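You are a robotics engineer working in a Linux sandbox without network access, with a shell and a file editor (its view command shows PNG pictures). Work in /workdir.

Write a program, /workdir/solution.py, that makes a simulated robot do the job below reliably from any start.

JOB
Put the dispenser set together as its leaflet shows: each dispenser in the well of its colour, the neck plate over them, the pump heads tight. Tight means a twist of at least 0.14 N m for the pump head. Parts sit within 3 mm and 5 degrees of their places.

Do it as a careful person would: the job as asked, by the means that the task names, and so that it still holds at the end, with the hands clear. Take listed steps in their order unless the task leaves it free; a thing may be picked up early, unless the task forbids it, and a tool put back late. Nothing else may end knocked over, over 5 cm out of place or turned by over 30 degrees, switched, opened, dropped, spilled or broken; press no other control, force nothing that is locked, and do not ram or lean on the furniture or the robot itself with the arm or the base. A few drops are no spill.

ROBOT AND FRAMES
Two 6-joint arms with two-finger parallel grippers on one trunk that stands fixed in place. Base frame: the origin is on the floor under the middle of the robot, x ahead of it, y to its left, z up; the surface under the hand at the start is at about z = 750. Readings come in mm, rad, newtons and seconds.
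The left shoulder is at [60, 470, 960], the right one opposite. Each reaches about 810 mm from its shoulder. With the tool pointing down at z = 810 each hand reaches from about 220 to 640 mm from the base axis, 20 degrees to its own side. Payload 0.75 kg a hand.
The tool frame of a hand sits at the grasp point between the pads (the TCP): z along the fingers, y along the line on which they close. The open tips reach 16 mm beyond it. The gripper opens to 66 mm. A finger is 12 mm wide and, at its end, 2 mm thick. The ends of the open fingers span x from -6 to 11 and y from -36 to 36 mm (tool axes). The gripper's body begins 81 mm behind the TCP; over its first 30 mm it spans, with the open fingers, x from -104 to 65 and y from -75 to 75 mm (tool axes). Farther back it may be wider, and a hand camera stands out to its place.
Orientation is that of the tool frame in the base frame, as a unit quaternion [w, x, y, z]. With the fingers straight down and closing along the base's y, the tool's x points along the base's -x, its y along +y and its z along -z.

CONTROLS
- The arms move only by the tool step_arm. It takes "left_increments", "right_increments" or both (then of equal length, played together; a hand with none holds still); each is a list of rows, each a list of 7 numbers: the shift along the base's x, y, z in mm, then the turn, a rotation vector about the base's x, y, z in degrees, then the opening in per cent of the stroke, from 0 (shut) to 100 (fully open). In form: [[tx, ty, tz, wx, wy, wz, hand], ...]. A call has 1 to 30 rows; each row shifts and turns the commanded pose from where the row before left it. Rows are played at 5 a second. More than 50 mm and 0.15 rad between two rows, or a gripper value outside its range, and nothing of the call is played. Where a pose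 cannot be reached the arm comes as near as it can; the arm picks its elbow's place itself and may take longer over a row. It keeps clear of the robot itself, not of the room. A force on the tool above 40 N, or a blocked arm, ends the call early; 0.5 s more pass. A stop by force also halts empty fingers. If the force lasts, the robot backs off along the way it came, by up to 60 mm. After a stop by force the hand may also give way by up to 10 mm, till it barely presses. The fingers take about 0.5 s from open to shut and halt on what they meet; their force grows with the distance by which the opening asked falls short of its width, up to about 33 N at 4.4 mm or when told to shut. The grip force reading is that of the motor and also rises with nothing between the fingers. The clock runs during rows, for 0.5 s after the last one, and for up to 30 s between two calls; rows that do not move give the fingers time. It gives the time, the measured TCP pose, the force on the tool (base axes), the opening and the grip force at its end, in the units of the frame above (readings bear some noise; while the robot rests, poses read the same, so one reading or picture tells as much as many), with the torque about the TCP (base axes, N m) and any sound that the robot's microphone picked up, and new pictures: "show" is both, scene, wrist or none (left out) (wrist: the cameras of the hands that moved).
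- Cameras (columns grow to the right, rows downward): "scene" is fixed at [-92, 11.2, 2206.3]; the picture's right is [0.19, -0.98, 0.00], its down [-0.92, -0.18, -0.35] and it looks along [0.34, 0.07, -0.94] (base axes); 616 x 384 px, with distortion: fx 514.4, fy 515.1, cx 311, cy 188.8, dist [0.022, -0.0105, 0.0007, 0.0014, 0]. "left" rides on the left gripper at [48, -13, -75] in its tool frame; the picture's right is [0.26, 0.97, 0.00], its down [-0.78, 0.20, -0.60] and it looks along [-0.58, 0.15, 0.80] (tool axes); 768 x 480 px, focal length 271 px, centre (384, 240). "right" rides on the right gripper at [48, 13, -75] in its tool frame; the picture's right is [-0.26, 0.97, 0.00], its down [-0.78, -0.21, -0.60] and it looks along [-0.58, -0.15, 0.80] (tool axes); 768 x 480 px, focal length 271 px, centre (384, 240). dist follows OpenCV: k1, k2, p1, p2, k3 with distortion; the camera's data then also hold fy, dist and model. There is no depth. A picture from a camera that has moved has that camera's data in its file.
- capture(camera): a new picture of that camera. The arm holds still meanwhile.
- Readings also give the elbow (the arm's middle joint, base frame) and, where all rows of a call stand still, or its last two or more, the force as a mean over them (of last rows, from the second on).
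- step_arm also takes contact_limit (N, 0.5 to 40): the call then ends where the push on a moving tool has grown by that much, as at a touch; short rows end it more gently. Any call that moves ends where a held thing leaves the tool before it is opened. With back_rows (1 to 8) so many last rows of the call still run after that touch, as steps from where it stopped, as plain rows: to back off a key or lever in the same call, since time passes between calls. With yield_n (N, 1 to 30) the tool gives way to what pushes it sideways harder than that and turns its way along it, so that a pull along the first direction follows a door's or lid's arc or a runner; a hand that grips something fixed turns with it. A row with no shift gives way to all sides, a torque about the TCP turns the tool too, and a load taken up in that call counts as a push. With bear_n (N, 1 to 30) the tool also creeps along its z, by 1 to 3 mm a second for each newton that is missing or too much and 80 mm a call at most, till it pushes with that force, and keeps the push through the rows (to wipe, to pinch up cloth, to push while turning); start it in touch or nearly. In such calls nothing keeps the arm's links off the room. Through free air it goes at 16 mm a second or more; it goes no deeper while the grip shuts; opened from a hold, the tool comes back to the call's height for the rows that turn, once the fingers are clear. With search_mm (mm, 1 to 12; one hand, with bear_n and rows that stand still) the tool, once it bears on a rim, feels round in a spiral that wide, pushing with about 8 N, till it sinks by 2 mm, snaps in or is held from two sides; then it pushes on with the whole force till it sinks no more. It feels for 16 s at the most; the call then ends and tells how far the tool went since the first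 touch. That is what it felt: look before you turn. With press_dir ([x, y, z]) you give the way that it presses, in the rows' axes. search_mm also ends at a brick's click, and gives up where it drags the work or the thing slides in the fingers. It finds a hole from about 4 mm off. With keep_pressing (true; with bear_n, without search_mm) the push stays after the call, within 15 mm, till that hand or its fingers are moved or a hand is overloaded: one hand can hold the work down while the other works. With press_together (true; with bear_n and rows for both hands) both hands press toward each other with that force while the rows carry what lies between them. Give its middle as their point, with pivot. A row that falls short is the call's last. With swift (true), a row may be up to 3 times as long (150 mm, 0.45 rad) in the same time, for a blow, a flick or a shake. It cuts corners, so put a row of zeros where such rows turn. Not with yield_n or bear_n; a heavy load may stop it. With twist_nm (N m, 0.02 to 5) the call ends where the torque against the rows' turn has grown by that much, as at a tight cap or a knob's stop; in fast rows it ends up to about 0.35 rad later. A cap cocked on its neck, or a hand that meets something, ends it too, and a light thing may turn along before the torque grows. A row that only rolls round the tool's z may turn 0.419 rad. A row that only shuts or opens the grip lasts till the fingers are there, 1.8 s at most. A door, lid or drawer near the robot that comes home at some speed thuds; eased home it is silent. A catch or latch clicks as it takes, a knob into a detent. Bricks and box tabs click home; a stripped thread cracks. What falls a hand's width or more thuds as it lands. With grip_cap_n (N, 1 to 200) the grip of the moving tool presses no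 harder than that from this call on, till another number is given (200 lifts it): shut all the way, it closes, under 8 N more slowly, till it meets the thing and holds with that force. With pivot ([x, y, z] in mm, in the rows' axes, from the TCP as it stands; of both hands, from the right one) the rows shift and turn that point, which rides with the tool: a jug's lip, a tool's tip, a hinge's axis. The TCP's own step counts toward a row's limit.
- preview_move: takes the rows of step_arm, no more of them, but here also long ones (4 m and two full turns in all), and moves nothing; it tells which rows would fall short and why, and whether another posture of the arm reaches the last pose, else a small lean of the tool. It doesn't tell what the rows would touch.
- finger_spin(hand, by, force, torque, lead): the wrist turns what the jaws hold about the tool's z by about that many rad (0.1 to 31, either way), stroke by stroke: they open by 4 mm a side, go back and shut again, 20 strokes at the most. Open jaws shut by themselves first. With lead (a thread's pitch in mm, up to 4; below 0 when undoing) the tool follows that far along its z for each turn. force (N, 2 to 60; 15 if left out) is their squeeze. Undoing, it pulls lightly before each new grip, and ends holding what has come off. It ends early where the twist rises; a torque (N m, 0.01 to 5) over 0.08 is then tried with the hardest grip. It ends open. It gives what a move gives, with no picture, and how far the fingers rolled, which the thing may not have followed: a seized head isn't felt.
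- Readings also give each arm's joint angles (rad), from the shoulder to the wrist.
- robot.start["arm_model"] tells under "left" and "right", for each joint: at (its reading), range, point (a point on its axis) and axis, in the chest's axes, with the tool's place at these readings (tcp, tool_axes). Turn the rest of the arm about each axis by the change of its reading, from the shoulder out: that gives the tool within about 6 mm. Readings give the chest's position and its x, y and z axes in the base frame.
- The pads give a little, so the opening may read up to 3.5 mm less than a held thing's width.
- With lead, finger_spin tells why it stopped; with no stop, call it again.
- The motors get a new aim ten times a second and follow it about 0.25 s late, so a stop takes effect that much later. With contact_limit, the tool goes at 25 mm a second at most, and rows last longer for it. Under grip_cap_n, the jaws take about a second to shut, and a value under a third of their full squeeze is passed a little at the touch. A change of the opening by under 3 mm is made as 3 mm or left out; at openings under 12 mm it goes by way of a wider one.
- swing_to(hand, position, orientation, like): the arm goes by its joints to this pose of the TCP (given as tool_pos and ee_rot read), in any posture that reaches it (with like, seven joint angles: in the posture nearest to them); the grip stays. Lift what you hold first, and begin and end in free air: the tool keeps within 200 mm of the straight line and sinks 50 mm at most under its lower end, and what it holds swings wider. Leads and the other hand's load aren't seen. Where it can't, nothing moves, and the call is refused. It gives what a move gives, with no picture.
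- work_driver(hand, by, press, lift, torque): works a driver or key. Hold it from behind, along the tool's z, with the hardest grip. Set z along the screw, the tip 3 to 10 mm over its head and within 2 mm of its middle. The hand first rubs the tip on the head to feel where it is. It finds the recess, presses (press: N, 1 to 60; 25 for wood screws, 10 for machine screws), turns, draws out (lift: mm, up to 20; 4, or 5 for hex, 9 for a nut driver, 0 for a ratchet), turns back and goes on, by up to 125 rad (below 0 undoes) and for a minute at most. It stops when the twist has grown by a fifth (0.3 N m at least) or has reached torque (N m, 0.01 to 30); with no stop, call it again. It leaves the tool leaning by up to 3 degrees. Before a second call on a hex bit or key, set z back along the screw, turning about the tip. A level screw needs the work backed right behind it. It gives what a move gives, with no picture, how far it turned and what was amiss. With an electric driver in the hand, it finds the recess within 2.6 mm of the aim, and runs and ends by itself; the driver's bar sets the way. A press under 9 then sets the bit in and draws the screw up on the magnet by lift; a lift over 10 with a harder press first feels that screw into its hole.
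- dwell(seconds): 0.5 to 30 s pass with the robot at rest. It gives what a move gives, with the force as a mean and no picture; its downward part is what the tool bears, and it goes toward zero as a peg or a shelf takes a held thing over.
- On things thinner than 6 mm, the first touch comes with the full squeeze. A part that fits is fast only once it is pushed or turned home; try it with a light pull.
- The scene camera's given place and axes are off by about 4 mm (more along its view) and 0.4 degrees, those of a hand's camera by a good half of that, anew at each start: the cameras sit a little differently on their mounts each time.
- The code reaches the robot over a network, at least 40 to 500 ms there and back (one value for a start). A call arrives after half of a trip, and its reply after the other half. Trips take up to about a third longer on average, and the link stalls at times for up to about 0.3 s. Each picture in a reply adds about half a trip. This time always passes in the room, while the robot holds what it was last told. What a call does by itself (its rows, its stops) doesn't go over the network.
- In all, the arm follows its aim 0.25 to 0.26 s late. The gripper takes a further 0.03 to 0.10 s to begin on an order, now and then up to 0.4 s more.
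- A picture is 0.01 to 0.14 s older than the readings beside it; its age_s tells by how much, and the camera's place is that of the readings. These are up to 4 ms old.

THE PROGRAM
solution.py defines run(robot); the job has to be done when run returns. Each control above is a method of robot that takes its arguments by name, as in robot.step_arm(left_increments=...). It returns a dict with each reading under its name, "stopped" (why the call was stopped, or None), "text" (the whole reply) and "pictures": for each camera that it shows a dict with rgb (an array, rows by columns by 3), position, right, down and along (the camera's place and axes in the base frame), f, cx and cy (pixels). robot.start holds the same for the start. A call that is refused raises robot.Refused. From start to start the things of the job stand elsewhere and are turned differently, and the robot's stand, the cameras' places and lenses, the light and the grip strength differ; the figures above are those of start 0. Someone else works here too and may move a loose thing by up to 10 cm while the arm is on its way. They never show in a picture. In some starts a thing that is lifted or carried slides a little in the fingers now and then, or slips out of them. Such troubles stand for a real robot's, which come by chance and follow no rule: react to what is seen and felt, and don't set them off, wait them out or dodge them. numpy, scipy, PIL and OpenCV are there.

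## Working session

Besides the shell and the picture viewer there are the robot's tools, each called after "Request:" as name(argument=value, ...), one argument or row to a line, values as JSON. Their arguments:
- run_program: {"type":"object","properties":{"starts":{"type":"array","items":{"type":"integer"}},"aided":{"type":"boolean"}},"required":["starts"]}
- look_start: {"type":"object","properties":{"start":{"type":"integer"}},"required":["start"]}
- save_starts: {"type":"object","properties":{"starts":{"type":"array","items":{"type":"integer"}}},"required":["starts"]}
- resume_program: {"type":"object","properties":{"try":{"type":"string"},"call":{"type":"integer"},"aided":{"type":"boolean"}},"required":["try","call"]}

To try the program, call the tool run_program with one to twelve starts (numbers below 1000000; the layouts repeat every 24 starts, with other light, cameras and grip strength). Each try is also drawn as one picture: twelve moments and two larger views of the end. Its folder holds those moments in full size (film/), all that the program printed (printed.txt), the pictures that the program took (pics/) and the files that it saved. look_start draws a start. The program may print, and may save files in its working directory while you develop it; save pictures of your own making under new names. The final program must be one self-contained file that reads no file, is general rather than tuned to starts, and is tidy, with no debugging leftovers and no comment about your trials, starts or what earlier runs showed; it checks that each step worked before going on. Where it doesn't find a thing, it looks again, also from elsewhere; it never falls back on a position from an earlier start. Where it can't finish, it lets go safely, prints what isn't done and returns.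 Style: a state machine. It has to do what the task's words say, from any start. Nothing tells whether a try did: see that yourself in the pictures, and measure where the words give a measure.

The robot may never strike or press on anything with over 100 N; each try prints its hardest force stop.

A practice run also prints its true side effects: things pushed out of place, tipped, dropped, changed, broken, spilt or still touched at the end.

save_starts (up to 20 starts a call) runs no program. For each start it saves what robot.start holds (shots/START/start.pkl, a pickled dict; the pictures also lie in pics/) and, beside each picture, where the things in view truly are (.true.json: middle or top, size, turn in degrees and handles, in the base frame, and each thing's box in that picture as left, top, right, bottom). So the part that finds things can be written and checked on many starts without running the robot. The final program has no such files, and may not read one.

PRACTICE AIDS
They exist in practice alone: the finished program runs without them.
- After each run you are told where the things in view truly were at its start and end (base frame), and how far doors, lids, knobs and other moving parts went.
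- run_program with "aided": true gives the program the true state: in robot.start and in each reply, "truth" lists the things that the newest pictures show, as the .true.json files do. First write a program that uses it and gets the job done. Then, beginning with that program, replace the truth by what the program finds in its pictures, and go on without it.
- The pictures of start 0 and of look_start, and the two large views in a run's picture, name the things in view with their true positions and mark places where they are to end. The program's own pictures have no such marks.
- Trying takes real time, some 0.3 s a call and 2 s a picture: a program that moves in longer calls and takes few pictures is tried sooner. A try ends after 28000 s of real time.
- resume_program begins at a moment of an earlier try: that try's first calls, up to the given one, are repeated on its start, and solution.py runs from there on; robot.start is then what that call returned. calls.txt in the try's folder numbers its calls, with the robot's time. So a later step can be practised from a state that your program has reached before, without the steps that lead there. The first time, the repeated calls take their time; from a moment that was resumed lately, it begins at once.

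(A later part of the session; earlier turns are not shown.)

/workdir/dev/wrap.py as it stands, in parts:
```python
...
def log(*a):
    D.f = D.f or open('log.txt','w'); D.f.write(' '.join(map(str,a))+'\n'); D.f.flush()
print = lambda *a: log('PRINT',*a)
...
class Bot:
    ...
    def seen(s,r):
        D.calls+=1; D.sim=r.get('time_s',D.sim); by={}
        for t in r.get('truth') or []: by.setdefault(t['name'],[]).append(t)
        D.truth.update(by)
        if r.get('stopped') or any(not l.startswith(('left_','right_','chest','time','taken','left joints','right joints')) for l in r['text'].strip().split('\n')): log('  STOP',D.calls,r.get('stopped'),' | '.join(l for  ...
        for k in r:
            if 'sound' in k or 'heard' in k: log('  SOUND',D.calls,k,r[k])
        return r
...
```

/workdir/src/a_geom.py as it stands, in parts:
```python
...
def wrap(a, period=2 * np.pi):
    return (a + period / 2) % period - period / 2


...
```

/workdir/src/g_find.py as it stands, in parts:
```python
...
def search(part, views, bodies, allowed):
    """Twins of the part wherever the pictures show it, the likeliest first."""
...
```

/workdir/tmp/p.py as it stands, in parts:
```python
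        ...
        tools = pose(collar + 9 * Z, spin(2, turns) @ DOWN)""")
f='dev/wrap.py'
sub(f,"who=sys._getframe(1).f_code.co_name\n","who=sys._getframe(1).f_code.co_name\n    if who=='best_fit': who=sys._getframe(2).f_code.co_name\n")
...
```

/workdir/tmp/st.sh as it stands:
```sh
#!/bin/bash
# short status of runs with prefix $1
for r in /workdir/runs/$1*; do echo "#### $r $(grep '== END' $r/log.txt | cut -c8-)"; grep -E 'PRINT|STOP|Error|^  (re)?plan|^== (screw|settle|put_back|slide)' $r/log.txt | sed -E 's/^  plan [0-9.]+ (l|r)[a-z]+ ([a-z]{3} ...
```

Request:
run_program(
  starts=[48,49,50,51,52,53,54,55,56,57,58,59],
  aided=true,
)

```text
start 48: the program ran to its end; ended at 1182 s after 584 calls; force stops 0; side effects: none; picture: runs/027_start48/film.png
truly, at the start (base frame, mm): dispenser caddy middle [483.0, -56.0, 779.0], turned -90.0 degrees; shampoo dispenser middle [536.0, 84.0, 814.0], turned -171.0 degrees; shower gel dispenser middle [398.0, 153.0, 814.0], turned 25.0 degrees; body lotion dispenser middle [514.0, 177.0, 814.0], turned -18.0 degrees; neck plate middle [396.0, 3.0, 762.0], turned -74.0 degrees; pump head middle [398.0, -330.0, 760.0], turned -110.0 degrees; pump head middle [363.0, -84.0, 770.0], turned 159.0 degrees; pump head middle [524.0, -306.0, 769.0], turned 160.0 degrees; work board middle [438.0, -56.0, 785.0], turned -90.0 degrees; blue towel middle [437.0, -462.0, 771.0], its own corners [[443.0, -417.0, 753.0], [511.0, -529.0, 753.0], [442.0, -580.0, 758.0], [334.0, -377.0, 754.0]], 29% lying open
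truly, at the end (base frame, mm): dispenser caddy middle [483.0, -56.0, 779.0], turned -90.0 degrees; shampoo dispenser middle [483.0, 2.0, 822.0], turned -179.0 degrees; shower gel dispenser middle [483.0, -56.0, 822.0], turned -91.0 degrees; body lotion dispenser middle [483.0, -114.0, 822.0], turned -89.0 degrees; neck plate middle [397.0, 3.0, 762.0], turned -74.0 degrees; pump head middle [398.0, -330.0, 760.0], turned -110.0 degrees; pump head middle [449.0, 138.0, 775.0], turned 47.0 degrees; pump head middle [524.0, -306.0, 769.0], turned 160.0 degrees; yellow t-shirt middle [423.0, 524.0, 784.0], its own corners (two of the hem, then the upper outer ends) [[327.0, 492.0, 753.0], [419.0, 489.0, 751.0], [492.0, 452.0, 754.0], [389.0, 619.0, 751.0]], the middle of its top edge [518.0, 564.0, 761.0], 23% lying open; blue towel middle [437.0, -462.0, 771.0], its own corners [[443.0, -417.0, 753.0], [511.0, -529.0, 753.0], [442.0, -580.0, 758.0], [334.0, -377.0, 754.0]], 29% lying open; dispenser set leaflet middle [642.0, 448.0, 883.0], turned -89.0 degrees

start 49: the program ran to its end; ended at 2827 s after 1172 calls; force stops 0; side effects: none; picture: runs/027_start49/film.png
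truly, at the start (base frame, mm): dispenser caddy middle [499.0, 27.0, 779.0], turned -105.0 degrees; shampoo dispenser middle [458.0, 405.0, 806.0], turned 174.0 degrees; shower gel dispenser middle [449.0, 200.0, 814.0], turned -176.0 degrees; body lotion dispenser middle [357.0, 340.0, 814.0], turned 35.0 degrees; neck plate middle [327.0, 77.0, 761.0], turned -81.0 degrees; pump head middle [378.0, -172.0, 764.0], turned -109.0 degrees; pump head middle [529.0, 154.0, 774.0], turned 154.0 degrees; pump head middle [501.0, -137.0, 774.0], turned 65.0 degrees; work board middle [452.0, 100.0, 785.0], turned -90.0 degrees; blue towel middle [437.0, -312.0, 771.0], its own corners [[443.0, -267.0, 753.0], [511.0, -379.0, 753.0], [442.0, -430.0, 758.0], [334.0, -227.0, 754.0]], 29% lying open
truly, at the end (base frame, mm): dispenser caddy middle [499.0, 27.0, 779.0], turned -105.0 degrees; shampoo dispenser middle [514.0, 84.0, 822.0], turned 165.0 degrees; shower gel dispenser middle [499.0, 28.0, 822.0], turned 75.0 degrees; body lotion dispenser middle [485.0, -28.0, 822.0], turned -15.0 degrees; neck plate middle [499.0, 29.0, 858.0], turned -105.0 degrees; pump head middle [378.0, -172.0, 764.0], turned -109.0 degrees; pump head middle [468.0, 277.0, 770.0], turned -57.0 degrees; pump head middle [501.0, -136.0, 773.0], turned 69.0 degrees; blue towel middle [437.0, -312.0, 771.0], its own corners [[443.0, -267.0, 753.0], [511.0, -379.0, 753.0], [442.0, -430.0, 758.0], [334.0, -227.0, 754.0]], 29% lying open; yellow t-shirt middle [423.0, 674.0, 784.0], its own corners (two of the hem, then the upper outer ends) [[327.0, 642.0, 753.0], [419.0, 639.0, 751.0], [492.0, 602.0, 754.0], [389.0, 769.0, 751.0]], the middle of its top edge [518.0, 714.0, 761.0], 23%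 lying open

start 50: the program ran to its end; ended at 2084 s after 906 calls; force stops 0; side effects: none; picture: runs/027_start50/film.png
truly, at the start (base frame, mm): dispenser caddy middle [395.0, 105.0, 779.0], turned -103.0 degrees; shampoo dispenser middle [404.0, 243.0, 814.0], turned 35.0 degrees; shower gel dispenser middle [269.0, 244.0, 814.0], turned -91.0 degrees; body lotion dispenser middle [280.0, 357.0, 772.0], turned -20.0 degrees; neck plate middle [264.0, 85.0, 762.0], turned 75.0 degrees; pump head middle [276.0, -127.0, 771.0], turned -92.0 degrees; pump head middle [427.0, -52.0, 770.0], turned -3.0 degrees; pump head middle [347.0, -71.0, 770.0], turned -36.0 degrees; work board middle [347.0, 47.0, 785.0], turned -91.0 degrees; dispenser set leaflet middle [526.0, 559.0, 883.0], turned -90.0 degrees; yellow t-shirt middle [323.0, 624.0, 784.0], its own corners (two of the hem, then the upper outer ends) [[227.0, 592.0, 753.0], [319.0, 589.0, 751.0], [392.0, 552.0, 754.0], [289.0, 719.0, 751.0]], the middle of its top edge [418.0, 664.0, 761.0], 23% lying open; white box middle [612.0, -100.0, 825.0], turned -93.0 degrees; blue towel middle [337.0, -362.0, 771.0], its own corners [[343.0, -317.0, 753.0], [411.0, -429.0, 753.0], [342.0, -480.0, 758.0], [234.0, -277.0, 754.0]], 29% lying open
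truly, at the end (base frame, mm): dispenser caddy middle [395.0, 104.0, 779.0], turned -102.0 degrees; shampoo dispenser middle [407.0, 161.0, 822.0], turned 169.0 degrees; shower gel dispenser middle [395.0, 103.0, 822.0], turned 168.0 degrees; body lotion dispenser middle [383.0, 47.0, 822.0], turned -101.0 degrees; neck plate middle [395.0, 104.0, 858.0], turned 78.0 degrees; pump head middle [277.0, -127.0, 770.0], turned -91.0 degrees; pump head middle [427.0, -53.0, 771.0], turned -3.0 degrees; pump head middle [379.0, 50.0, 858.0], turned -118.0 degrees; blue towel middle [337.0, -362.0, 771.0], its own corners [[343.0, -317.0, 753.0], [411.0, -429.0, 753.0], [342.0, -480.0, 758.0], [234.0, -277.0, 754.0]], 29% lying open; yellow t-shirt middle [323.0, 624.0, 784.0], its own corners (two of the hem, then the upper outer ends) [[227.0, 592.0, 753.0], [319.0, 589.0, 751.0], [392.0, 552.0, 754.0], [289.0, 719.0, 751.0]], the middle of its top edge [418.0, 664.0, 761.0], 23% lying open; dispenser set leaflet middle [526.0, 559.0, 883.0], turned -90.0 degrees

start 51: the program ran to its end; ended at 2845 s after 1037 calls; force stops 0; side effects: none; picture: runs/027_start51/film.png
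truly, at the start (base frame, mm): dispenser caddy middle [534.0, 69.0, 779.0], turned -91.0 degrees; shampoo dispenser middle [587.0, 257.0, 814.0], turned -17.0 degrees; shower gel dispenser middle [444.0, 183.0, 814.0], turned -155.0 degrees; body lotion dispenser middle [505.0, 310.0, 814.0], turned -105.0 degrees; neck plate middle [454.0, 46.0, 762.0], turned 94.0 degrees; pump head middle [513.0, -103.0, 775.0], turned -146.0 degrees; pump head middle [368.0, -6.0, 770.0], turned 60.0 degrees; pump head middle [566.0, -71.0, 774.0], turned 64.0 degrees; work board middle [489.0, 70.0, 785.0], turned -91.0 degrees; blue towel middle [487.0, -312.0, 771.0], its own corners [[493.0, -267.0, 753.0], [561.0, -379.0, 753.0], [492.0, -430.0, 758.0], [384.0, -227.0, 754.0]], 29% lying open
truly, at the end (base frame, mm): dispenser caddy middle [436.0, 121.0, 779.0], turned -92.0 degrees; shampoo dispenser middle [439.0, 179.0, 822.0], turned 88.0 degrees; shower gel dispenser middle [437.0, 121.0, 822.0], turned 178.0 degrees; body lotion dispenser middle [434.0, 63.0, 822.0], turned -2.0 degrees; neck plate middle [438.0, 121.0, 858.0], turned 88.0 degrees; pump head middle [512.0, -107.0, 774.0], turned -130.0 degrees; pump head middle [368.0, -6.0, 771.0], turned 60.0 degrees; pump head middle [566.0, -70.0, 774.0], turned 64.0 degrees; blue towel middle [487.0, -312.0, 771.0], its own corners [[493.0, -267.0, 753.0], [561.0, -379.0, 753.0], [492.0, -430.0, 758.0], [384.0, -227.0, 754.0]], 29% lying open; yellow t-shirt middle [473.0, 674.0, 784.0], its own corners (two of the hem, then the upper outer ends) [[377.0, 642.0, 753.0], [469.0, 639.0, 751.0], [542.0, 602.0, 754.0], [439.0, 769.0, 751.0]], the middle of its top edge [568.0, 714.0, 761.0], 23% lying open

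start 52: the program ran to its end; ended at 1369 s after 554 calls; force stops 0; side effects: none; picture: runs/027_start52/film.png
truly, at the start (base frame, mm): dispenser caddy middle [374.0, 52.0, 779.0], turned -90.0 degrees; shampoo dispenser middle [303.0, 363.0, 772.0], turned -116.0 degrees; shower gel dispenser middle [399.0, 210.0, 814.0], turned 0.0 degrees; body lotion dispenser middle [366.0, 290.0, 814.0], turned 45.0 degrees; neck plate middle [237.0, 0.0, 762.0], turned 98.0 degrees; pump head middle [270.0, -62.0, 781.0], turned -121.0 degrees; pump head middle [319.0, -182.0, 775.0], turned 30.0 degrees; pump head middle [338.0, -76.0, 770.0], turned 91.0 degrees; work board middle [329.0, 52.0, 785.0], turned -90.0 degrees; blue towel middle [337.0, -362.0, 771.0], its own corners [[343.0, -317.0, 753.0], [411.0, -429.0, 753.0], [342.0, -480.0, 758.0], [234.0, -277.0, 754.0]], 29% lying open; white box middle [612.0, -100.0, 825.0], turned -93.0 degrees
truly, at the end (base frame, mm): dispenser caddy middle [374.0, 53.0, 779.0], turned -90.0 degrees; shampoo dispenser middle [363.0, 157.0, 814.0], turned 162.0 degrees; shower gel dispenser middle [374.0, 53.0, 822.0], turned 0.0 degrees; body lotion dispenser middle [374.0, -5.0, 822.0], turned 91.0 degrees; neck plate middle [237.0, 0.0, 762.0], turned 98.0 degrees; pump head middle [270.0, -62.0, 781.0], turned -121.0 degrees; pump head middle [319.0, -182.0, 775.0], turned 30.0 degrees; pump head middle [338.0, -76.0, 771.0], turned 91.0 degrees; blue towel middle [337.0, -362.0, 771.0], its own corners [[343.0, -317.0, 753.0], [411.0, -429.0, 753.0], [342.0, -480.0, 758.0], [234.0, -277.0, 754.0]], 29% lying open; yellow t-shirt middle [323.0, 624.0, 784.0], its own corners (two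 of the hem, then the upper outer ends) [[227.0, 592.0, 753.0], [319.0, 589.0, 751.0], [392.0, 552.0, 754.0], [289.0, 719.0, 751.0]], the middle of its top edge [418.0, 664.0, 761.0], 23% lying open; dispenser set leaflet middle [535.0, 535.0, 883.0], turned -90.0 degrees

start 53: the program ran to its end; ended at 2754 s after 1291 calls; force stops 0; side effects: none; picture: runs/027_start53/film.png
truly, at the start (base frame, mm): dispenser caddy middle [387.0, -34.0, 779.0], turned -103.0 degrees; shampoo dispenser middle [307.0, 115.0, 814.0], turned 89.0 degrees; shower gel dispenser middle [435.0, 108.0, 814.0], turned -132.0 degrees; body lotion dispenser middle [413.0, 207.0, 814.0], turned 162.0 degrees; neck plate middle [242.0, 18.0, 762.0], turned -90.0 degrees; pump head middle [285.0, -96.0, 770.0], turned -3.0 degrees; pump head middle [283.0, 14.0, 769.0], turned -5.0 degrees; pump head middle [436.0, -260.0, 767.0], turned 40.0 degrees; work board middle [352.0, 0.0, 785.0], turned -90.0 degrees; white box middle [612.0, -150.0, 825.0], turned -93.0 degrees; blue towel middle [337.0, -412.0, 771.0], its own corners [[343.0, -367.0, 753.0], [411.0, -479.0, 753.0], [342.0, -530.0, 758.0], [234.0, -327.0, 754.0]], 29% lying open; dispenser set leaflet middle [535.0, 485.0, 883.0], turned -90.0 degrees; yellow t-shirt middle [323.0, 574.0, 784.0], its own corners (two of the hem, then the upper outer ends) [[227.0, 542.0, 753.0], [319.0, 539.0, 751.0], [392.0, 502.0, 754.0], [289.0, 669.0, 751.0]], the middle of its top edge [418.0, 614.0, 761.0], 23% lying open; thick USB cable middle [720.0, 66.0, 759.0]
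truly, at the end (base frame, mm): dispenser caddy middle [388.0, -34.0, 779.0], turned -103.0 degrees; shampoo dispenser middle [401.0, 22.0, 822.0], turned 76.0 degrees; shower gel dispenser middle [388.0, -34.0, 822.0], turned 76.0 degrees; body lotion dispenser middle [375.0, -91.0, 822.0], turned 166.0 degrees; neck plate middle [388.0, -35.0, 858.0], turned -103.0 degrees; pump head middle [378.0, -87.0, 857.0], turned 137.0 degrees; pump head middle [401.0, 27.0, 857.0], turned 178.0 degrees; pump head middle [391.0, -31.0, 857.0], turned 140.0 degrees; blue towel middle [337.0, -412.0, 771.0], its own corners [[343.0, -367.0, 753.0], [411.0, -479.0, 753.0], [342.0, -530.0, 758.0], [234.0, -327.0, 754.0]], 29% lying open; yellow t-shirt middle [323.0, 574.0, 784.0], its own corners (two of the hem, then the upper outer ends) [[227.0, 542.0, 753.0], [319.0, 539.0, 751.0], [392.0, 502.0, 754.0], [289.0, 669.0, 751.0]], the middle of its top edge [418.0, 614.0, 761.0], 23% lying open; dispenser set leaflet middle [535.0, 485.0, 883.0], turned -90.0 degrees

start 54: the program ran to its end; ended at 1925 s after 626 calls; force stops 0; side effects: none; picture: runs/027_start54/film.png
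truly, at the start (base frame, mm): dispenser caddy middle [447.0, 50.0, 779.0], turned -90.0 degrees; shampoo dispenser middle [587.0, 147.0, 772.0], turned -43.0 degrees; shower gel dispenser middle [329.0, 205.0, 814.0], turned 71.0 degrees; body lotion dispenser middle [500.0, 277.0, 814.0], turned 84.0 degrees; neck plate middle [350.0, 39.0, 762.0], turned -90.0 degrees; pump head middle [273.0, -129.0, 770.0], turned 141.0 degrees; pump head middle [365.0, 88.0, 770.0], turned 89.0 degrees; pump head middle [439.0, -91.0, 770.0], turned 65.0 degrees; work board middle [402.0, 50.0, 785.0], turned -90.0 degrees; blue towel middle [387.0, -362.0, 771.0], its own corners [[393.0, -317.0, 753.0], [461.0, -429.0, 753.0], [392.0, -480.0, 758.0], [284.0, -277.0, 754.0]], 29% lying open; white box middle [662.0, -100.0, 825.0], turned -93.0 degrees
truly, at the end (base frame, mm): dispenser caddy middle [447.0, 50.0, 779.0], turned -90.0 degrees; shampoo dispenser middle [587.0, 147.0, 772.0], turned -43.0 degrees; shower gel dispenser middle [447.0, 50.0, 822.0], turned 91.0 degrees; body lotion dispenser middle [447.0, -8.0, 822.0], turned 0.0 degrees; neck plate middle [350.0, 39.0, 762.0], turned -90.0 degrees; pump head middle [273.0, -129.0, 770.0], turned 141.0 degrees; pump head middle [365.0, 88.0, 770.0], turned 89.0 degrees; pump head middle [439.0, -91.0, 771.0], turned 65.0 degrees; blue towel middle [387.0, -362.0, 771.0], its own corners [[393.0, -317.0, 753.0], [461.0, -429.0, 753.0], [392.0, -480.0, 758.0], [284.0, -277.0, 754.0]], 29% lying open; yellow t-shirt middle [373.0, 624.0, 784.0], its own corners (two of the hem, then the upper outer ends) [[277.0, 592.0, 753.0], [369.0, 589.0, 751.0], [442.0, 552.0, 754.0], [339.0, 719.0, 751.0]], the middle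 of its top edge [468.0, 664.0, 761.0], 23% lying open; dispenser set leaflet middle [584.0, 539.0, 883.0], turned -88.0 degrees

start 55: the program ran to its end; ended at 3675 s after 1690 calls; force stops 0; side effects: none; picture: runs/027_start55/film.png
truly, at the start (base frame, mm): dispenser caddy middle [522.0, 115.0, 779.0], turned -74.0 degrees; shampoo dispenser middle [333.0, 142.0, 814.0], turned -136.0 degrees; shower gel dispenser middle [391.0, 368.0, 772.0], turned -54.0 degrees; body lotion dispenser middle [428.0, 176.0, 814.0], turned -82.0 degrees; neck plate middle [419.0, 48.0, 762.0], turned 89.0 degrees; pump head middle [473.0, -53.0, 770.0], turned 177.0 degrees; pump head middle [330.0, -155.0, 767.0], turned -90.0 degrees; pump head middle [457.0, -225.0, 761.0], turned -113.0 degrees; work board middle [452.0, 50.0, 785.0], turned -90.0 degrees; blue towel middle [437.0, -362.0, 771.0], its own corners [[443.0, -317.0, 753.0], [511.0, -429.0, 753.0], [442.0, -480.0, 758.0], [334.0, -277.0, 754.0]], 29% lying open
truly, at the end (base frame, mm): dispenser caddy middle [424.0, 149.0, 779.0], turned -69.0 degrees; shampoo dispenser middle [410.0, 201.0, 856.0], turned -153.0 degrees; shower gel dispenser middle [430.0, 145.0, 856.0], turned -68.0 degrees; body lotion dispenser middle [450.0, 93.0, 855.0], turned 23.0 degrees; neck plate middle [429.0, 147.0, 892.0], turned -69.0 degrees; pump head middle [428.0, 150.0, 891.0], turned -162.0 degrees; pump head middle [445.0, 94.0, 891.0], turned -86.0 degrees; pump head middle [408.0, 206.0, 891.0], turned -176.0 degrees; blue towel middle [437.0, -362.0, 771.0], its own corners [[443.0, -317.0, 753.0], [511.0, -429.0, 753.0], [442.0, -480.0, 758.0], [334.0, -277.0, 754.0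]], 29% lying open

start 56: the program ran to its end; ended at 2221 s after 784 calls; force stops 0; side effects: none; picture: runs/027_start56/film.png
truly, at the start (base frame, mm): dispenser caddy middle [430.0, -44.0, 779.0], turned -91.0 degrees; shampoo dispenser middle [437.0, 89.0, 814.0], turned 93.0 degrees; shower gel dispenser middle [567.0, 59.0, 772.0], turned -44.0 degrees; body lotion dispenser middle [359.0, 151.0, 814.0], turned 148.0 degrees; neck plate middle [306.0, 1.0, 762.0], turned 100.0 degrees; pump head middle [330.0, -266.0, 814.0], turned 169.0 degrees; pump head middle [381.0, -201.0, 774.0], turned 61.0 degrees; pump head middle [369.0, -66.0, 770.0], turned -3.0 degrees; work board middle [385.0, -43.0, 785.0], turned -91.0 degrees
truly, at the end (base frame, mm): dispenser caddy middle [430.0, -44.0, 779.0], turned -91.0 degrees; shampoo dispenser middle [430.0, 14.0, 822.0], turned -91.0 degrees; shower gel dispenser middle [567.0, 59.0, 772.0], turned -26.0 degrees; body lotion dispenser middle [429.0, -102.0, 822.0], turned 89.0 degrees; neck plate middle [306.0, 1.0, 762.0], turned 100.0 degrees; pump head middle [330.0, -266.0, 814.0], turned 169.0 degrees; pump head middle [381.0, -201.0, 774.0], turned 61.0 degrees; pump head middle [369.0, -66.0, 771.0], turned -3.0 degrees; yellow t-shirt middle [373.0, 524.0, 784.0], its own corners (two of the hem, then the upper outer ends) [[277.0, 492.0, 753.0], [369.0, 489.0, 751.0], [442.0, 452.0, 754.0], [339.0, 619.0, 751.0]], the middle of its top edge [468.0, 564.0, 761.0], 23% lying open; blue towel middle [387.0, -462.0, 771.0], its own corners [[393.0, -417.0, 753.0], [461.0, -529.0, 753.0], [392.0, -580.0, 758.0], [284.0, -377.0, 754.0]], 29% lying open; dispenser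 set leaflet middle [587.0, 456.0, 883.0], turned -92.0 degrees; work board middle [385.0, -43.0, 785.0], turned -91.0 degrees

start 57: the program ran to its end; ended at 3062 s after 1127 calls; force stops 0; side effects: none; picture: runs/027_start57/film.png
truly, at the start (base frame, mm): dispenser caddy middle [418.0, 69.0, 779.0], turned 79.0 degrees; shampoo dispenser middle [507.0, 285.0, 814.0], turned -7.0 degrees; shower gel dispenser middle [361.0, 359.0, 772.0], turned 74.0 degrees; body lotion dispenser middle [358.0, 237.0, 814.0], turned -27.0 degrees; neck plate middle [332.0, -65.0, 762.0], turned 0.0 degrees; pump head middle [321.0, -88.0, 784.0], turned -110.0 degrees; pump head middle [401.0, -124.0, 771.0], turned -109.0 degrees; pump head middle [349.0, -229.0, 762.0], turned -115.0 degrees; work board middle [402.0, 50.0, 785.0], turned -90.0 degrees; blue towel middle [387.0, -362.0, 771.0], its own corners [[393.0, -317.0, 753.0], [461.0, -429.0, 753.0], [392.0, -480.0, 758.0], [284.0, -277.0, 754.0]], 29% lying open; white box middle [662.0, -100.0, 825.0], turned -93.0 degrees; dispenser set leaflet middle [584.0, 561.0, 883.0], turned -89.0 degrees
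truly, at the end (base frame, mm): dispenser caddy middle [418.0, 69.0, 779.0], turned 79.0 degrees; shampoo dispenser middle [407.0, 12.0, 822.0], turned -101.0 degrees; shower gel dispenser middle [418.0, 69.0, 822.0], turned 79.0 degrees; body lotion dispenser middle [430.0, 125.0, 822.0], turned -101.0 degrees; neck plate middle [332.0, -64.0, 762.0], turned 0.0 degrees; pump head middle [350.0, 227.0, 775.0], turned -70.0 degrees; pump head middle [401.0, -124.0, 770.0], turned -107.0 degrees; pump head middle [349.0, -229.0, 762.0], turned -115.0 degrees; blue towel middle [387.0, -362.0, 771.0], its own corners [[393.0, -317.0, 753.0], [461.0, -429.0, 753.0], [392.0, -480.0, 758.0], [284.0, -277.0, 754.0]], 29% lying open; yellow t-shirt middle [373.0, 624.0, 784.0], its own corners (two of the hem, then the upper outer ends) [[277.0, 592.0, 753.0], [369.0, 589.0, 751.0], [442.0, 552.0, 754.0], [339.0, 719.0, 751.0]], the middle of its top edge [468.0, 664.0, 761.0], 23% lying open; dispenser set leaflet middle [584.0, 561.0, 883.0], turned -89.0 degrees

start 58: the program ran to its end; ended at 2060 s after 826 calls; force stops 0; side effects: none; picture: runs/027_start58/film.png
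truly, at the start (base frame, mm): dispenser caddy middle [407.0, 159.0, 779.0], turned 34.0 degrees; shampoo dispenser middle [588.0, 289.0, 772.0], turned -88.0 degrees; shower gel dispenser middle [296.0, 349.0, 814.0], turned 78.0 degrees; body lotion dispenser middle [405.0, 317.0, 814.0], turned 82.0 degrees; neck plate middle [407.0, -43.0, 762.0], turned -14.0 degrees; pump head middle [274.0, -51.0, 769.0], turned -142.0 degrees; pump head middle [320.0, 12.0, 770.0], turned -161.0 degrees; pump head middle [432.0, -172.0, 765.0], turned -97.0 degrees; work board middle [402.0, 100.0, 785.0], turned -90.0 degrees; blue towel middle [387.0, -312.0, 771.0], its own corners [[393.0, -267.0, 753.0], [461.0, -379.0, 753.0], [392.0, -430.0, 758.0], [284.0, -227.0, 754.0]], 29% lying open; white box middle [662.0, -50.0, 825.0], turned -93.0 degrees; dispenser set leaflet middle [575.0, 594.0, 883.0], turned -90.0 degrees; yellow t-shirt middle [373.0, 674.0, 784.0], its own corners (two of the hem, then the upper outer ends) [[277.0, 642.0, 753.0], [369.0, 639.0, 751.0], [442.0, 602.0, 754.0], [339.0, 769.0, 751.0]], the middle of its top edge [468.0, 714.0, 761.0], 23% lying open
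truly, at the end (base frame, mm): dispenser caddy middle [407.0, 160.0, 779.0], turned 35.0 degrees; shampoo dispenser middle [588.0, 289.0, 772.0], turned -88.0 degrees; shower gel dispenser middle [406.0, 160.0, 822.0], turned 125.0 degrees; body lotion dispenser middle [454.0, 193.0, 822.0], turned -145.0 degrees; neck plate middle [407.0, -43.0, 762.0], turned -14.0 degrees; pump head middle [274.0, -51.0, 769.0], turned -142.0 degrees; pump head middle [320.0, 11.0, 771.0], turned -162.0 degrees; pump head middle [432.0, -172.0, 765.0], turned -97.0 degrees; blue towel middle [387.0, -312.0, 771.0], its own corners [[393.0, -267.0, 753.0], [461.0, -379.0, 753.0], [392.0, -430.0, 758.0], [284.0, -227.0, 754.0]], 29% lying open; yellow t-shirt middle [373.0, 674.0, 784.0], its own corners (two of the hem, then the upper outer ends) [[277.0, 642.0, 753.0], [369.0, 639.0, 751.0], [442.0, 602.0, 754.0], [339.0, 769.0, 751.0]], the middle of its top edge [468.0, 714.0, 761.0], 23% lying open; dispenser set leaflet middle [575.0, 594.0, 883.0], turned -90.0 degrees

start 59: the program ran to its end; ended at 2260 s after 790 calls; force stops 0; side effects: none; picture: runs/027_start59/film.png
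truly, at the start (base frame, mm): dispenser caddy middle [397.0, 0.0, 779.0], turned -90.0 degrees; shampoo dispenser middle [537.0, 54.0, 772.0], turned -6.0 degrees; shower gel dispenser middle [456.0, 214.0, 814.0], turned 43.0 degrees; body lotion dispenser middle [341.0, 215.0, 814.0], turned 28.0 degrees; neck plate middle [249.0, -7.0, 762.0], turned 89.0 degrees; pump head middle [286.0, -272.0, 763.0], turned -109.0 degrees; pump head middle [290.0, 60.0, 770.0], turned 86.0 degrees; pump head middle [341.0, -144.0, 770.0], turned 118.0 degrees; work board middle [352.0, 0.0, 785.0], turned -90.0 degrees; white box middle [612.0, -150.0, 825.0], turned -93.0 degrees; dispenser set leaflet middle [525.0, 511.0, 883.0], turned -90.0 degrees; blue towel middle [337.0, -412.0, 771.0], its own corners [[343.0, -367.0, 753.0], [411.0, -479.0, 753.0], [342.0, -530.0, 758.0], [234.0, -327.0, 754.0]], 29% lying open; yellow t-shirt middle [323.0, 574.0, 784.0], its own corners (two of the hem, then the upper outer ends) [[227.0, 542.0, 753.0], [319.0, 539.0, 751.0], [392.0, 502.0, 754.0], [289.0, 669.0, 751.0]], the middle of its top edge [418.0, 614.0, 761.0], 23% lying open
truly, at the end (base frame, mm): dispenser caddy middle [397.0, 0.0, 779.0], turned -90.0 degrees; shampoo dispenser middle [537.0, 54.0, 772.0], turned -6.0 degrees; shower gel dispenser middle [397.0, 0.0, 822.0], turned -90.0 degrees; body lotion dispenser middle [397.0, -58.0, 822.0], turned 0.0 degrees; neck plate middle [249.0, -7.0, 762.0], turned 89.0 degrees; pump head middle [286.0, -272.0, 763.0], turned -108.0 degrees; pump head middle [290.0, 60.0, 770.0], turned 86.0 degrees; pump head middle [341.0, -145.0, 770.0], turned 118.0 degrees; blue towel middle [337.0, -412.0, 771.0],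 its own corners [[343.0, -367.0, 753.0], [411.0, -479.0, 753.0], [342.0, -530.0, 758.0], [234.0, -327.0, 754.0]], 29% lying open; yellow t-shirt middle [323.0, 574.0, 784.0], its own corners (two of the hem, then the upper outer ends) [[227.0, 542.0, 753.0], [319.0, 539.0, 751.0], [392.0, 502.0, 754.0], [289.0, 669.0, 751.0]], the middle of its top edge [418.0, 614.0, 761.0], 23% lying open; dispenser set leaflet middle [525.0, 511.0, 883.0], turned -90.0 degrees
```

```bash
cd /workdir && tmp/st.sh 027 | cut -c1-210 | head -150
```

```text
#### /workdir/runs/027_start48 call 584 sim 1181.9 real 1708 cpu 146

  ! 7 None the left upper arm leant on something, up to 26 N
  ! 9 stopped in row 3 (left hand): the arm was blocked (upper arm on something outside); the commanded pose is now the measured one the left upper arm leant on something, up to 43 N | hardest press
  ! SURVEY: the left arm was stopped: stopped in row 3 (left hand): the arm was blocked (upper arm on something outside); the commanded pose is now the measured one
  ! 12 None the left upper arm leant on something, up to 29 N | hardest press of base, trunk or arm so far: 42 N | stops so far: 1
  ! 13 None hardest press of base, trunk or arm so far: 42 N | stops so far: 1
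  ! 14 None hardest press of base, trunk or arm so far: 42 N | stops so far: 1
  ! 16 None hardest press of base, trunk or arm so far: 42 N | stops so far: 1
  ! 17 None hardest press of base, trunk or arm so far: 42 N | stops so far: 1
  ! 19 None hardest press of base, trunk or arm so far: 42 N | stops so far: 1
  ! 20 None hardest press of base, trunk or arm so far: 42 N | stops so far: 1
  ! 22 None hardest press of base, trunk or arm so far: 42 N | stops so far: 1
  ! 24 None hardest press of base, trunk or arm so far: 42 N | stops so far: 1
  ! 25 None hardest press of base, trunk or arm so far: 42 N | stops so far: 1
  ! 27 None hardest press of base, trunk or arm so far: 42 N | stops so far: 1
  ! 29 None hardest press of base, trunk or arm so far: 42 N | stops so far: 1
  ! 30 None hardest press of base, trunk or arm so far: 42 N | stops so far: 1
  ! 31 None hardest press of base, trunk or arm so far: 42 N | stops so far: 1
  ! 33 None hardest press of base, trunk or arm so far: 42 N | stops so far: 1
  ! 34 None hardest press of base, trunk or arm so far: 42 N | stops so far: 1
  ! 36 None hardest press of base, trunk or arm so far: 42 N | stops so far: 1
  ! 37 None hardest press of base, trunk or arm so far: 42 N | stops so far: 1
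  ! 39 None hardest press of base, trunk or arm so far: 42 N | stops so far: 1
  ! 40 None hardest press of base, trunk or arm so far: 42 N | stops so far: 1
  ! 42 None hardest press of base, trunk or arm so far: 42 N | stops so far: 1
  ! 43 None hardest press of base, trunk or arm so far: 42 N | stops so far: 1
  ! 45 None hardest press of base, trunk or arm so far: 42 N | stops so far: 1
  ! 47 None hardest press of base, trunk or arm so far: 42 N | stops so far: 1
  ! 48 None hardest press of base, trunk or arm so far: 42 N | stops so far: 1
  ! 50 None hardest press of base, trunk or arm so far: 42 N | stops so far: 1
  ! 51 None hardest press of base, trunk or arm so far: 42 N | stops so far: 1
  ! 52 None hardest press of base, trunk or arm so far: 42 N | stops so far: 1
  ! 54 None hardest press of base, trunk or arm so far: 42 N | stops so far: 1
  ! 55 None hardest press of base, trunk or arm so far: 42 N | stops so far: 1
  ! 57 None hardest press of base, trunk or arm so far: 42 N | stops so far: 1
  ! 58 None hardest press of base, trunk or arm so far: 42 N | stops so far: 1
  ! 60 None hardest press of base, trunk or arm so far: 42 N | stops so far: 1
  ! 62 None hardest press of base, trunk or arm so far: 42 N | stops so far: 1
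  ! 64 None hardest press of base, trunk or arm so far: 42 N | stops so far: 1
  ! 65 None hardest press of base, trunk or arm so far: 42 N | stops so far: 1
  ! 67 None hardest press of base, trunk or arm so far: 42 N | stops so far: 1
  ! 69 None hardest press of base, trunk or arm so far: 42 N | stops so far: 1
  ! 71 None hardest press of base, trunk or arm so far: 42 N | stops so far: 1
  ! 73 None hardest press of base, trunk or arm so far: 42 N | stops so far: 1
  ! 75 None hardest press of base, trunk or arm so far: 42 N | stops so far: 1
  ! 77 None hardest press of base, trunk or arm so far: 42 N | stops so far: 1
  ! 78 None hardest press of base, trunk or arm so far: 42 N | stops so far: 1
  ! 80 None hardest press of base, trunk or arm so far: 42 N | stops so far: 1
  ! 81 None hardest press of base, trunk or arm so far: 42 N | stops so far: 1
  ! 83 None hardest press of base, trunk or arm so far: 42 N | stops so far: 1
  ! 84 None hardest press of base, trunk or arm so far: 42 N | stops so far: 1
  ! 86 None hardest press of base, trunk or arm so far: 42 N | stops so far: 1
  ! 87 None hardest press of base, trunk or arm so far: 42 N | stops so far: 1
  ! 89 None hardest press of base, trunk or arm so far: 42 N | stops so far: 1
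  ! 91 None hardest press of base, trunk or arm so far: 42 N | stops so far: 1
  ! 92 None hardest press of base, trunk or arm so far: 42 N | stops so far: 1
  ! 93 None hardest press of base, trunk or arm so far: 42 N | stops so far: 1
  ! 95 None hardest press of base, trunk or arm so far: 42 N | stops so far: 1
  ! 97 None hardest press of base, trunk or arm so far: 42 N | stops so far: 1
  ! 98 None hardest press of base, trunk or arm so far: 42 N | stops so far: 1
  ! 100 None hardest press of base, trunk or arm so far: 42 N | stops so far: 1
  ! 102 None hardest press of base, trunk or arm so far: 42 N | stops so far: 1
  ! 104 None hardest press of base, trunk or arm so far: 42 N | stops so far: 1
  ! 105 None hardest press of base, trunk or arm so far: 42 N | stops so far: 1
  ! 106 None hardest press of base, trunk or arm so far: 42 N | stops so far: 1
  ! 108 None hardest press of base, trunk or arm so far: 42 N | stops so far: 1
  ! 110 None hardest press of base, trunk or arm so far: 42 N | stops so far: 1
  ! 111 None hardest press of base, trunk or arm so far: 42 N | stops so far: 1
  ! 113 None hardest press of base, trunk or arm so far: 42 N | stops so far: 1
  ! 114 None hardest press of base, trunk or arm so far: 42 N | stops so far: 1
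  ! 116 None hardest press of base, trunk or arm so far: 42 N | stops so far: 1
  ! 117 None hardest press of base, trunk or arm so far: 42 N | stops so far: 1
  ! 119 None hardest press of base, trunk or arm so far: 42 N | stops so far: 1
  ! 120 None hardest press of base, trunk or arm so far: 42 N | stops so far: 1
  ! 122 None hardest press of base, trunk or arm so far: 42 N | stops so far: 1  l:pur
  ! 124 None hardest press of base, trunk or arm so far: 42 N | stops so far: 1
  ! 125 None hardest press of base, trunk or arm so far: 42 N | stops so far: 1
  ! 127 None hardest press of base, trunk or arm so far: 42 N | stops so far: 1
  ! 128 None hardest press of base, trunk or arm so far: 42 N | stops so far: 1
  ! 129 None hardest press of base, trunk or arm so far: 42 N | stops so far: 1
  ! 131 None hardest press of base, trunk or arm so far: 42 N | stops so far: 1
  ! 132 None hardest press of base, trunk or arm so far: 42 N | stops so far: 1
  ! 133 None hardest press of base, trunk or arm so far: 42 N | stops so far: 1
  ! 134 None hardest press of base, trunk or arm so far: 42 N | stops so far: 1
  ! 136 None hardest press of base, trunk or arm so far: 42 N | stops so far: 1
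  ! 137 None hardest press of base, trunk or arm so far: 42 N | stops so far: 1
  ! 138 None hardest press of base, trunk or arm so far: 42 N | stops so far: 1
  ! 139 None hardest press of base, trunk or arm so far: 42 N | stops so far: 1
  ! 140 None hardest press of base, trunk or arm so far: 42 N | stops so far: 1
  ! 141 None hardest press of base, trunk or arm so far: 42 N | stops so far: 1
  ! 142 None hardest press of base, trunk or arm so far: 42 N | stops so far: 1
  ! 143 None hardest press of base, trunk or arm so far: 42 N | stops so far: 1
  ! 145 None hardest press of base, trunk or arm so far: 42 N | stops so far: 1
  ! 146 None hardest press of base, trunk or arm so far: 42 N | stops so far: 1
  ! 147 None hardest press of base, trunk or arm so far: 42 N | stops so far: 1
  ! 148 None hardest press of base, trunk or arm so far: 42 N | stops so far: 1
  ! 149 None hardest press of base, trunk or arm so far: 42 N | stops so far: 1
  ! 153 None hardest press of base, trunk or arm so far: 42 N | stops so far: 1
  ! 154 None hardest press of base, trunk or arm so far: 42 N | stops so far: 1
  ! 155 None hardest press of base, trunk or arm so far: 42 N | stops so far: 1
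  ! 156 None hardest press of base, trunk or arm so far: 42 N | stops so far: 1
  ! 157 None hardest press of base, trunk or arm so far: 42 N | stops so far: 1
  ! 158 None hardest press of base, trunk or arm so far: 42 N | stops so far: 1
  ! 159 None hardest press of base, trunk or arm so far: 42 N | stops so far: 1
  ! 160 None hardest press of base, trunk or arm so far: 42 N | stops so far: 1
  ! 161 None hardest press of base, trunk or arm so far: 42 N | stops so far: 1
  ! 162 None hardest press of base, trunk or arm so far: 42 N | stops so far: 1
  ! 163 None hardest press of base, trunk or arm so far: 42 N | stops so far: 1
  ! 164 None hardest press of base, trunk or arm so far: 42 N | stops so far: 1
  ! 165 None hardest press of base, trunk or arm so far: 42 N | stops so far: 1
  ! 166 None hardest press of base, trunk or arm so far: 42 N | stops so far: 1
  ! 167 None hardest press of base, trunk or arm so far: 42 N | stops so far: 1
  ! 168 None hardest press of base, trunk or arm so far: 42 N | stops so far: 1
  ! 169 None hardest press of base, trunk or arm so far: 42 N | stops so far: 1
  ! 170 None hardest press of base, trunk or arm so far: 42 N | stops so far: 1
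  ! 171 None hardest press of base, trunk or arm so far: 42 N | stops so far: 1
  ! 172 None hardest press of base, trunk or arm so far: 42 N | stops so far: 1
  ! 173 None hardest press of base, trunk or arm so far: 42 N | stops so far: 1  r:pur
  ! 176 None hardest press of base, trunk or arm so far: 42 N | stops so far: 1
  ! 177 None hardest press of base, trunk or arm so far: 42 N | stops so far: 1
  ! 179 None hardest press of base, trunk or arm so far: 42 N | stops so far: 1
  ! 180 None hardest press of base, trunk or arm so far: 42 N | stops so far: 1
  ! 182 None hardest press of base, trunk or arm so far: 42 N | stops so far: 1
  ! 183 None hardest press of base, trunk or arm so far: 42 N | stops so far: 1
  ! 184 None hardest press of base, trunk or arm so far: 42 N | stops so far: 1
  ! 185 None hardest press of base, trunk or arm so far: 42 N | stops so far: 1
  ! 186 None hardest press of base, trunk or arm so far: 42 N | stops so far: 1
  ! 188 None hardest press of base, trunk or arm so far: 42 N | stops so far: 1
  ! 189 None hardest press of base, trunk or arm so far: 42 N | stops so far: 1
  ! 190 None hardest press of base, trunk or arm so far: 42 N | stops so far: 1
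  ! 191 None hardest press of base, trunk or arm so far: 42 N | stops so far: 1
  ! 192 None hardest press of base, trunk or arm so far: 42 N | stops so far: 1
  ! 193 None hardest press of base, trunk or arm so far: 42 N | stops so far: 1
  ! 194 None hardest press of base, trunk or arm so far: 42 N | stops so far: 1
  ! 195 None hardest press of base, trunk or arm so far: 42 N | stops so far: 1
  ! 197 None hardest press of base, trunk or arm so far: 42 N | stops so far: 1
  ! 198 None hardest press of base, trunk or arm so far: 42 N | stops so far: 1
  ! 199 None hardest press of base, trunk or arm so far: 42 N | stops so far: 1
  ! 200 None hardest press of base, trunk or arm so far: 42 N | stops so far: 1
  ! 204 None hardest press of base, trunk or arm so far: 42 N | stops so far: 1
  ! 205 None hardest press of base, trunk or arm so far: 42 N | stops so far: 1
  ! 206 None hardest press of base, trunk or arm so far: 42 N | stops so far: 1
  ! 207 None hardest press of base, trunk or arm so far: 42 N | stops so far: 1
  ! 208 None hardest press of base, trunk or arm so far: 42 N | stops so far: 1
  ! 209 None hardest press of base, trunk or arm so far: 42 N | stops so far: 1
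  ! 210 None hardest press of base, trunk or arm so far: 42 N | stops so far: 1
  ! 211 None hardest press of base, trunk or arm so far: 42 N | stops so far: 1
  ! LOWER: the purple dispenser did not go down into its place
  ! 212 None hardest press of base, trunk or arm so far: 42 N | stops so far: 1
```

```bash
cd /workdir
python3 - <<'EOF'
s=open('dev/wrap.py').read().replace("'left joints','right joints')","'left joints','right joints','hardest','stops so')")
open('dev/wrap.py','w').write(s)
EOF
cat > tmp/st.py <<'EOF'
import glob,sys,re,itertools
for r in sorted(glob.glob(f'/workdir/runs/{sys.argv[1]}*')):
    out=[];call=0
    for l in open(r+'/log.txt'):
        m=re.search(r'== (\w+) call (\d+)',l)
        if m:
            call=m[2]
            if m[1] in('screw','settle','put_back','slide'): out.append((m[1],call))
            if m[1]=='END': end=l.strip()[7:]
        elif l.startswith('  plan'): w=l.split(); out.append((w[2][0]+':'+w[3][:3],call))
        elif 'PRINT' in l: out.append(('!'+l.split('PRINT ')[1].strip().replace('the ','').replace(' dispenser','')[:56].split('; ')[0],call))
        elif 'Error' in l: out.append(('!'+l.strip()[:90],call))
        elif 'STOP' in l:
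            t=re.sub(r'hardest press.*','',l.split('STOP ')[1]).strip().split(' ',1)
            if t[1]!='None': out.append(('#'+t[1].replace('None ','')[:50],t[0]))
    S=[]
    for k,g in itertools.groupby(out,key=lambda o:o[0]):
        g=list(g); S.append((f'[{k}@{g[0][1]}]' if k[0] in '!#' else k)+(f'x{len(g)}' if len(g)>1 else ''))
    print(r.split('start')[1],end,'\n  ',' '.join(S)[:int(sys.argv[2]) if len(sys.argv)>2 else 520])
EOF
rm tmp/st.sh; python3 tmp/st.py 027
```

```text
48 call 584 sim 1181.9 real 1708 cpu 146 
   [#the left upper arm leant on something, up to 26 N@7] [#stopped in row 3 (left hand): the arm was blocked @9] [!SURVEY: left arm was stopped: stopped in row 3 (left han@0] [#the left upper arm leant on something, up to 29 N @12] l:pur r:pur [!LOWER: purple did not go down into its place@201] l:ora [!LOWER: orange did not go down into its place@321] l:tea l:pum l:nec [!LOWER: caddy is not where it was@552] [!LOOK_AGAIN: no free way for arm@555]x3 [!Not done: a neck plate is not in its place@556] put_back
49 call 1172 sim 2827.2 real 3038 cpu 256 
   l:pur l:orax3 l:tea r:nec l:pum r:cad slide [!SLIDE: set did not slide all way@484] r:cad slide [!SLIDE: set did not slide all way@566] r:cad slide [!SLIDE: set did not slide all way@645] r:cad slide [!SLIDE: set did not slide all way@723] r:cad slide [!SLIDE: set did not slide all way@794] r:cad slide [!SLIDE: set did not slide all way@875] r:cad slide [!SLIDE: set did not slide all way@951] r:cad slide [!SLIDE: caddy is not where it was@1034] [!LOOK_AGAIN: a caddy was not found@1050]x3 [!Not done: a teal is not i
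50 call 906 sim 2083.7 real 2621 cpu 208 
   l:pur [!LOWER: purple did not go down into its place@140] l:ora l:tea [!LOWER: teal did not go down into its place@315]x2 l:nec r:pum screw [!SCREW: hand did not get to pump head's collar@610] screw [!SCREW: fingers did not close on pump head@705] [!LOOK_AGAIN: a caddy was not found@754]x4 [!Not done: a teal is not in its place@905]
51 call 1037 sim 2845.1 real 3088 cpu 204 
   l:pur l:ora l:tea [!LIFT: teal does not lie in fingers as it should@246]x3 put_back [#stopped in row 3 (left hand): the held thing left @370] [!PUT_BACK: left arm was stopped: stopped in row 3 (left h@364] l:tea l:nec [!PICK: neck plate is not where it was@477] l:nec [!PICK: neck plate has been moved@528] l:nec [!PICK: neck plate is not where it was@582] l:nec [!PICK: neck plate is not where it was@633] l:nec [!PICK: neck plate is not where it was@678] l:nec [!PICK: neck plate is not where it was@724] l:nec [#stopp
52 call 554 sim 1369.0 real 1805 cpu 163 
   l:pur [!LOWER: purple did not go down into its place@137] l:ora l:tea [!LOWER: teal did not go down into its place@318] [#stopped in row 13 (left hand): the held thing left@379] [!CARRY: left arm was stopped: stopped in row 13 (left han@377] [!LOOK_AGAIN: a teal was not found@387]x4 [!Not done: a teal is not in its place@553]
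53 call 1291 sim 2754.3 real 3437 cpu 196 
   l:pur l:ora [!LOWER: orange did not go down into its place@199] l:tea [!LOWER: teal did not go down into its place@326] l:pum r:nec l:pum screw r:pum screw r:pum l:pum screw [!SCREW: hand did not get to pump head's collar@1003] screw [!CHECK: a neck plate is not in its place@1158] screwx2 [!The set is put together.@1277]
54 call 626 sim 1924.8 real 1973 cpu 183 
   l:pur [!LOWER: purple did not go down into its place@140] l:ora [!CHOOSE: no part can be moved safely@278]x2 [!LOOK_AGAIN: a teal was not found@321]x2 [!CHOOSE: no part can be moved safely@435]x6 [!Not done: a teal is not in its place@625]
55 call 1690 sim 3675.2 real 4743 cpu 283 
   l:pur [!LOWER: purple did not go down into its place@143] l:ora [!LOWER: orange did not go down into its place@272] l:tea l:nec l:cadx2 slide [!SLIDE: set did not slide all way@490] l:cad slide [!SLIDE: set did not slide all way@570] l:cad [!PICK: no free way for arm@629] l:cad slide [!SLIDE: set did not slide all way@702] l:cad slide [!SLIDE: set did not slide all way@781] l:cad slide r:pum screw r:pum screw r:pum l:pum r:pum screw [!CHECK: a pump head is not in its place@1487] screw [#left hand out of reach, appr
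56 call 784 sim 2220.6 real 2521 cpu 189 
   [#the left upper arm leant on something, up to 28 N@5] [#stopped in row 3 (left hand): the arm was blocked @7] [!SURVEY: left arm was stopped: stopped in row 3 (left han@0] [#the left upper arm leant on something, up to 27 N @10] r:pur l:tea [!LOWER: teal did not go down into its place@200]x2 [!LOWER: teal met something over its place@342] put_back l:tea [!CHOOSE: no part can be moved safely@508]x8 [!Not done: a orange is not in its place@783]
57 call 1127 sim 3062.1 real 3561 cpu 224 
   l:tea l:ora l:pur l:pum l:nec [!PICK: neck plate is not where it was@330] l:nec [!LOWER: neck plate does not lie in fingers as it should@407] [!LIFT: neck plate does not lie in fingers as it should@444]x2 put_back l:nec [!LOWER: neck plate does not lie in fingers as it should@617]x2 [!LIFT: neck plate does not lie in fingers as it should@712] put_back l:nec [!LIFT: neck plate does not lie in fingers as it should@828] [!LOWER: neck plate does not lie in fingers as it should@895]x2 put_back l:nec [!PICK: neck plate i
58 call 826 sim 2059.9 real 2529 cpu 176 
   [!SURVEY: a neck plate was not found@0] [!LOOK_AGAIN: a neck plate was not found@121] l:pur [!PICK: purple is not where it was@201] l:pur [!LOWER: purple did not go down into its place@286]x3 put_back l:pur [!LOWER: purple did not go down into its place@554]x2 l:ora [!LOWER: caddy is not where it was@737] [!CHOOSE: no part can be moved safely@824] [!Not done: a teal is not in its place@824]
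59 call 790 sim 2259.6 real 2398 cpu 192 
   l:pur l:ora [!LOWER: orange did not go down into its place@190] [!CHOOSE: no part can be moved safely@285]x14 [!Not done: a teal is not in its place@789]
```

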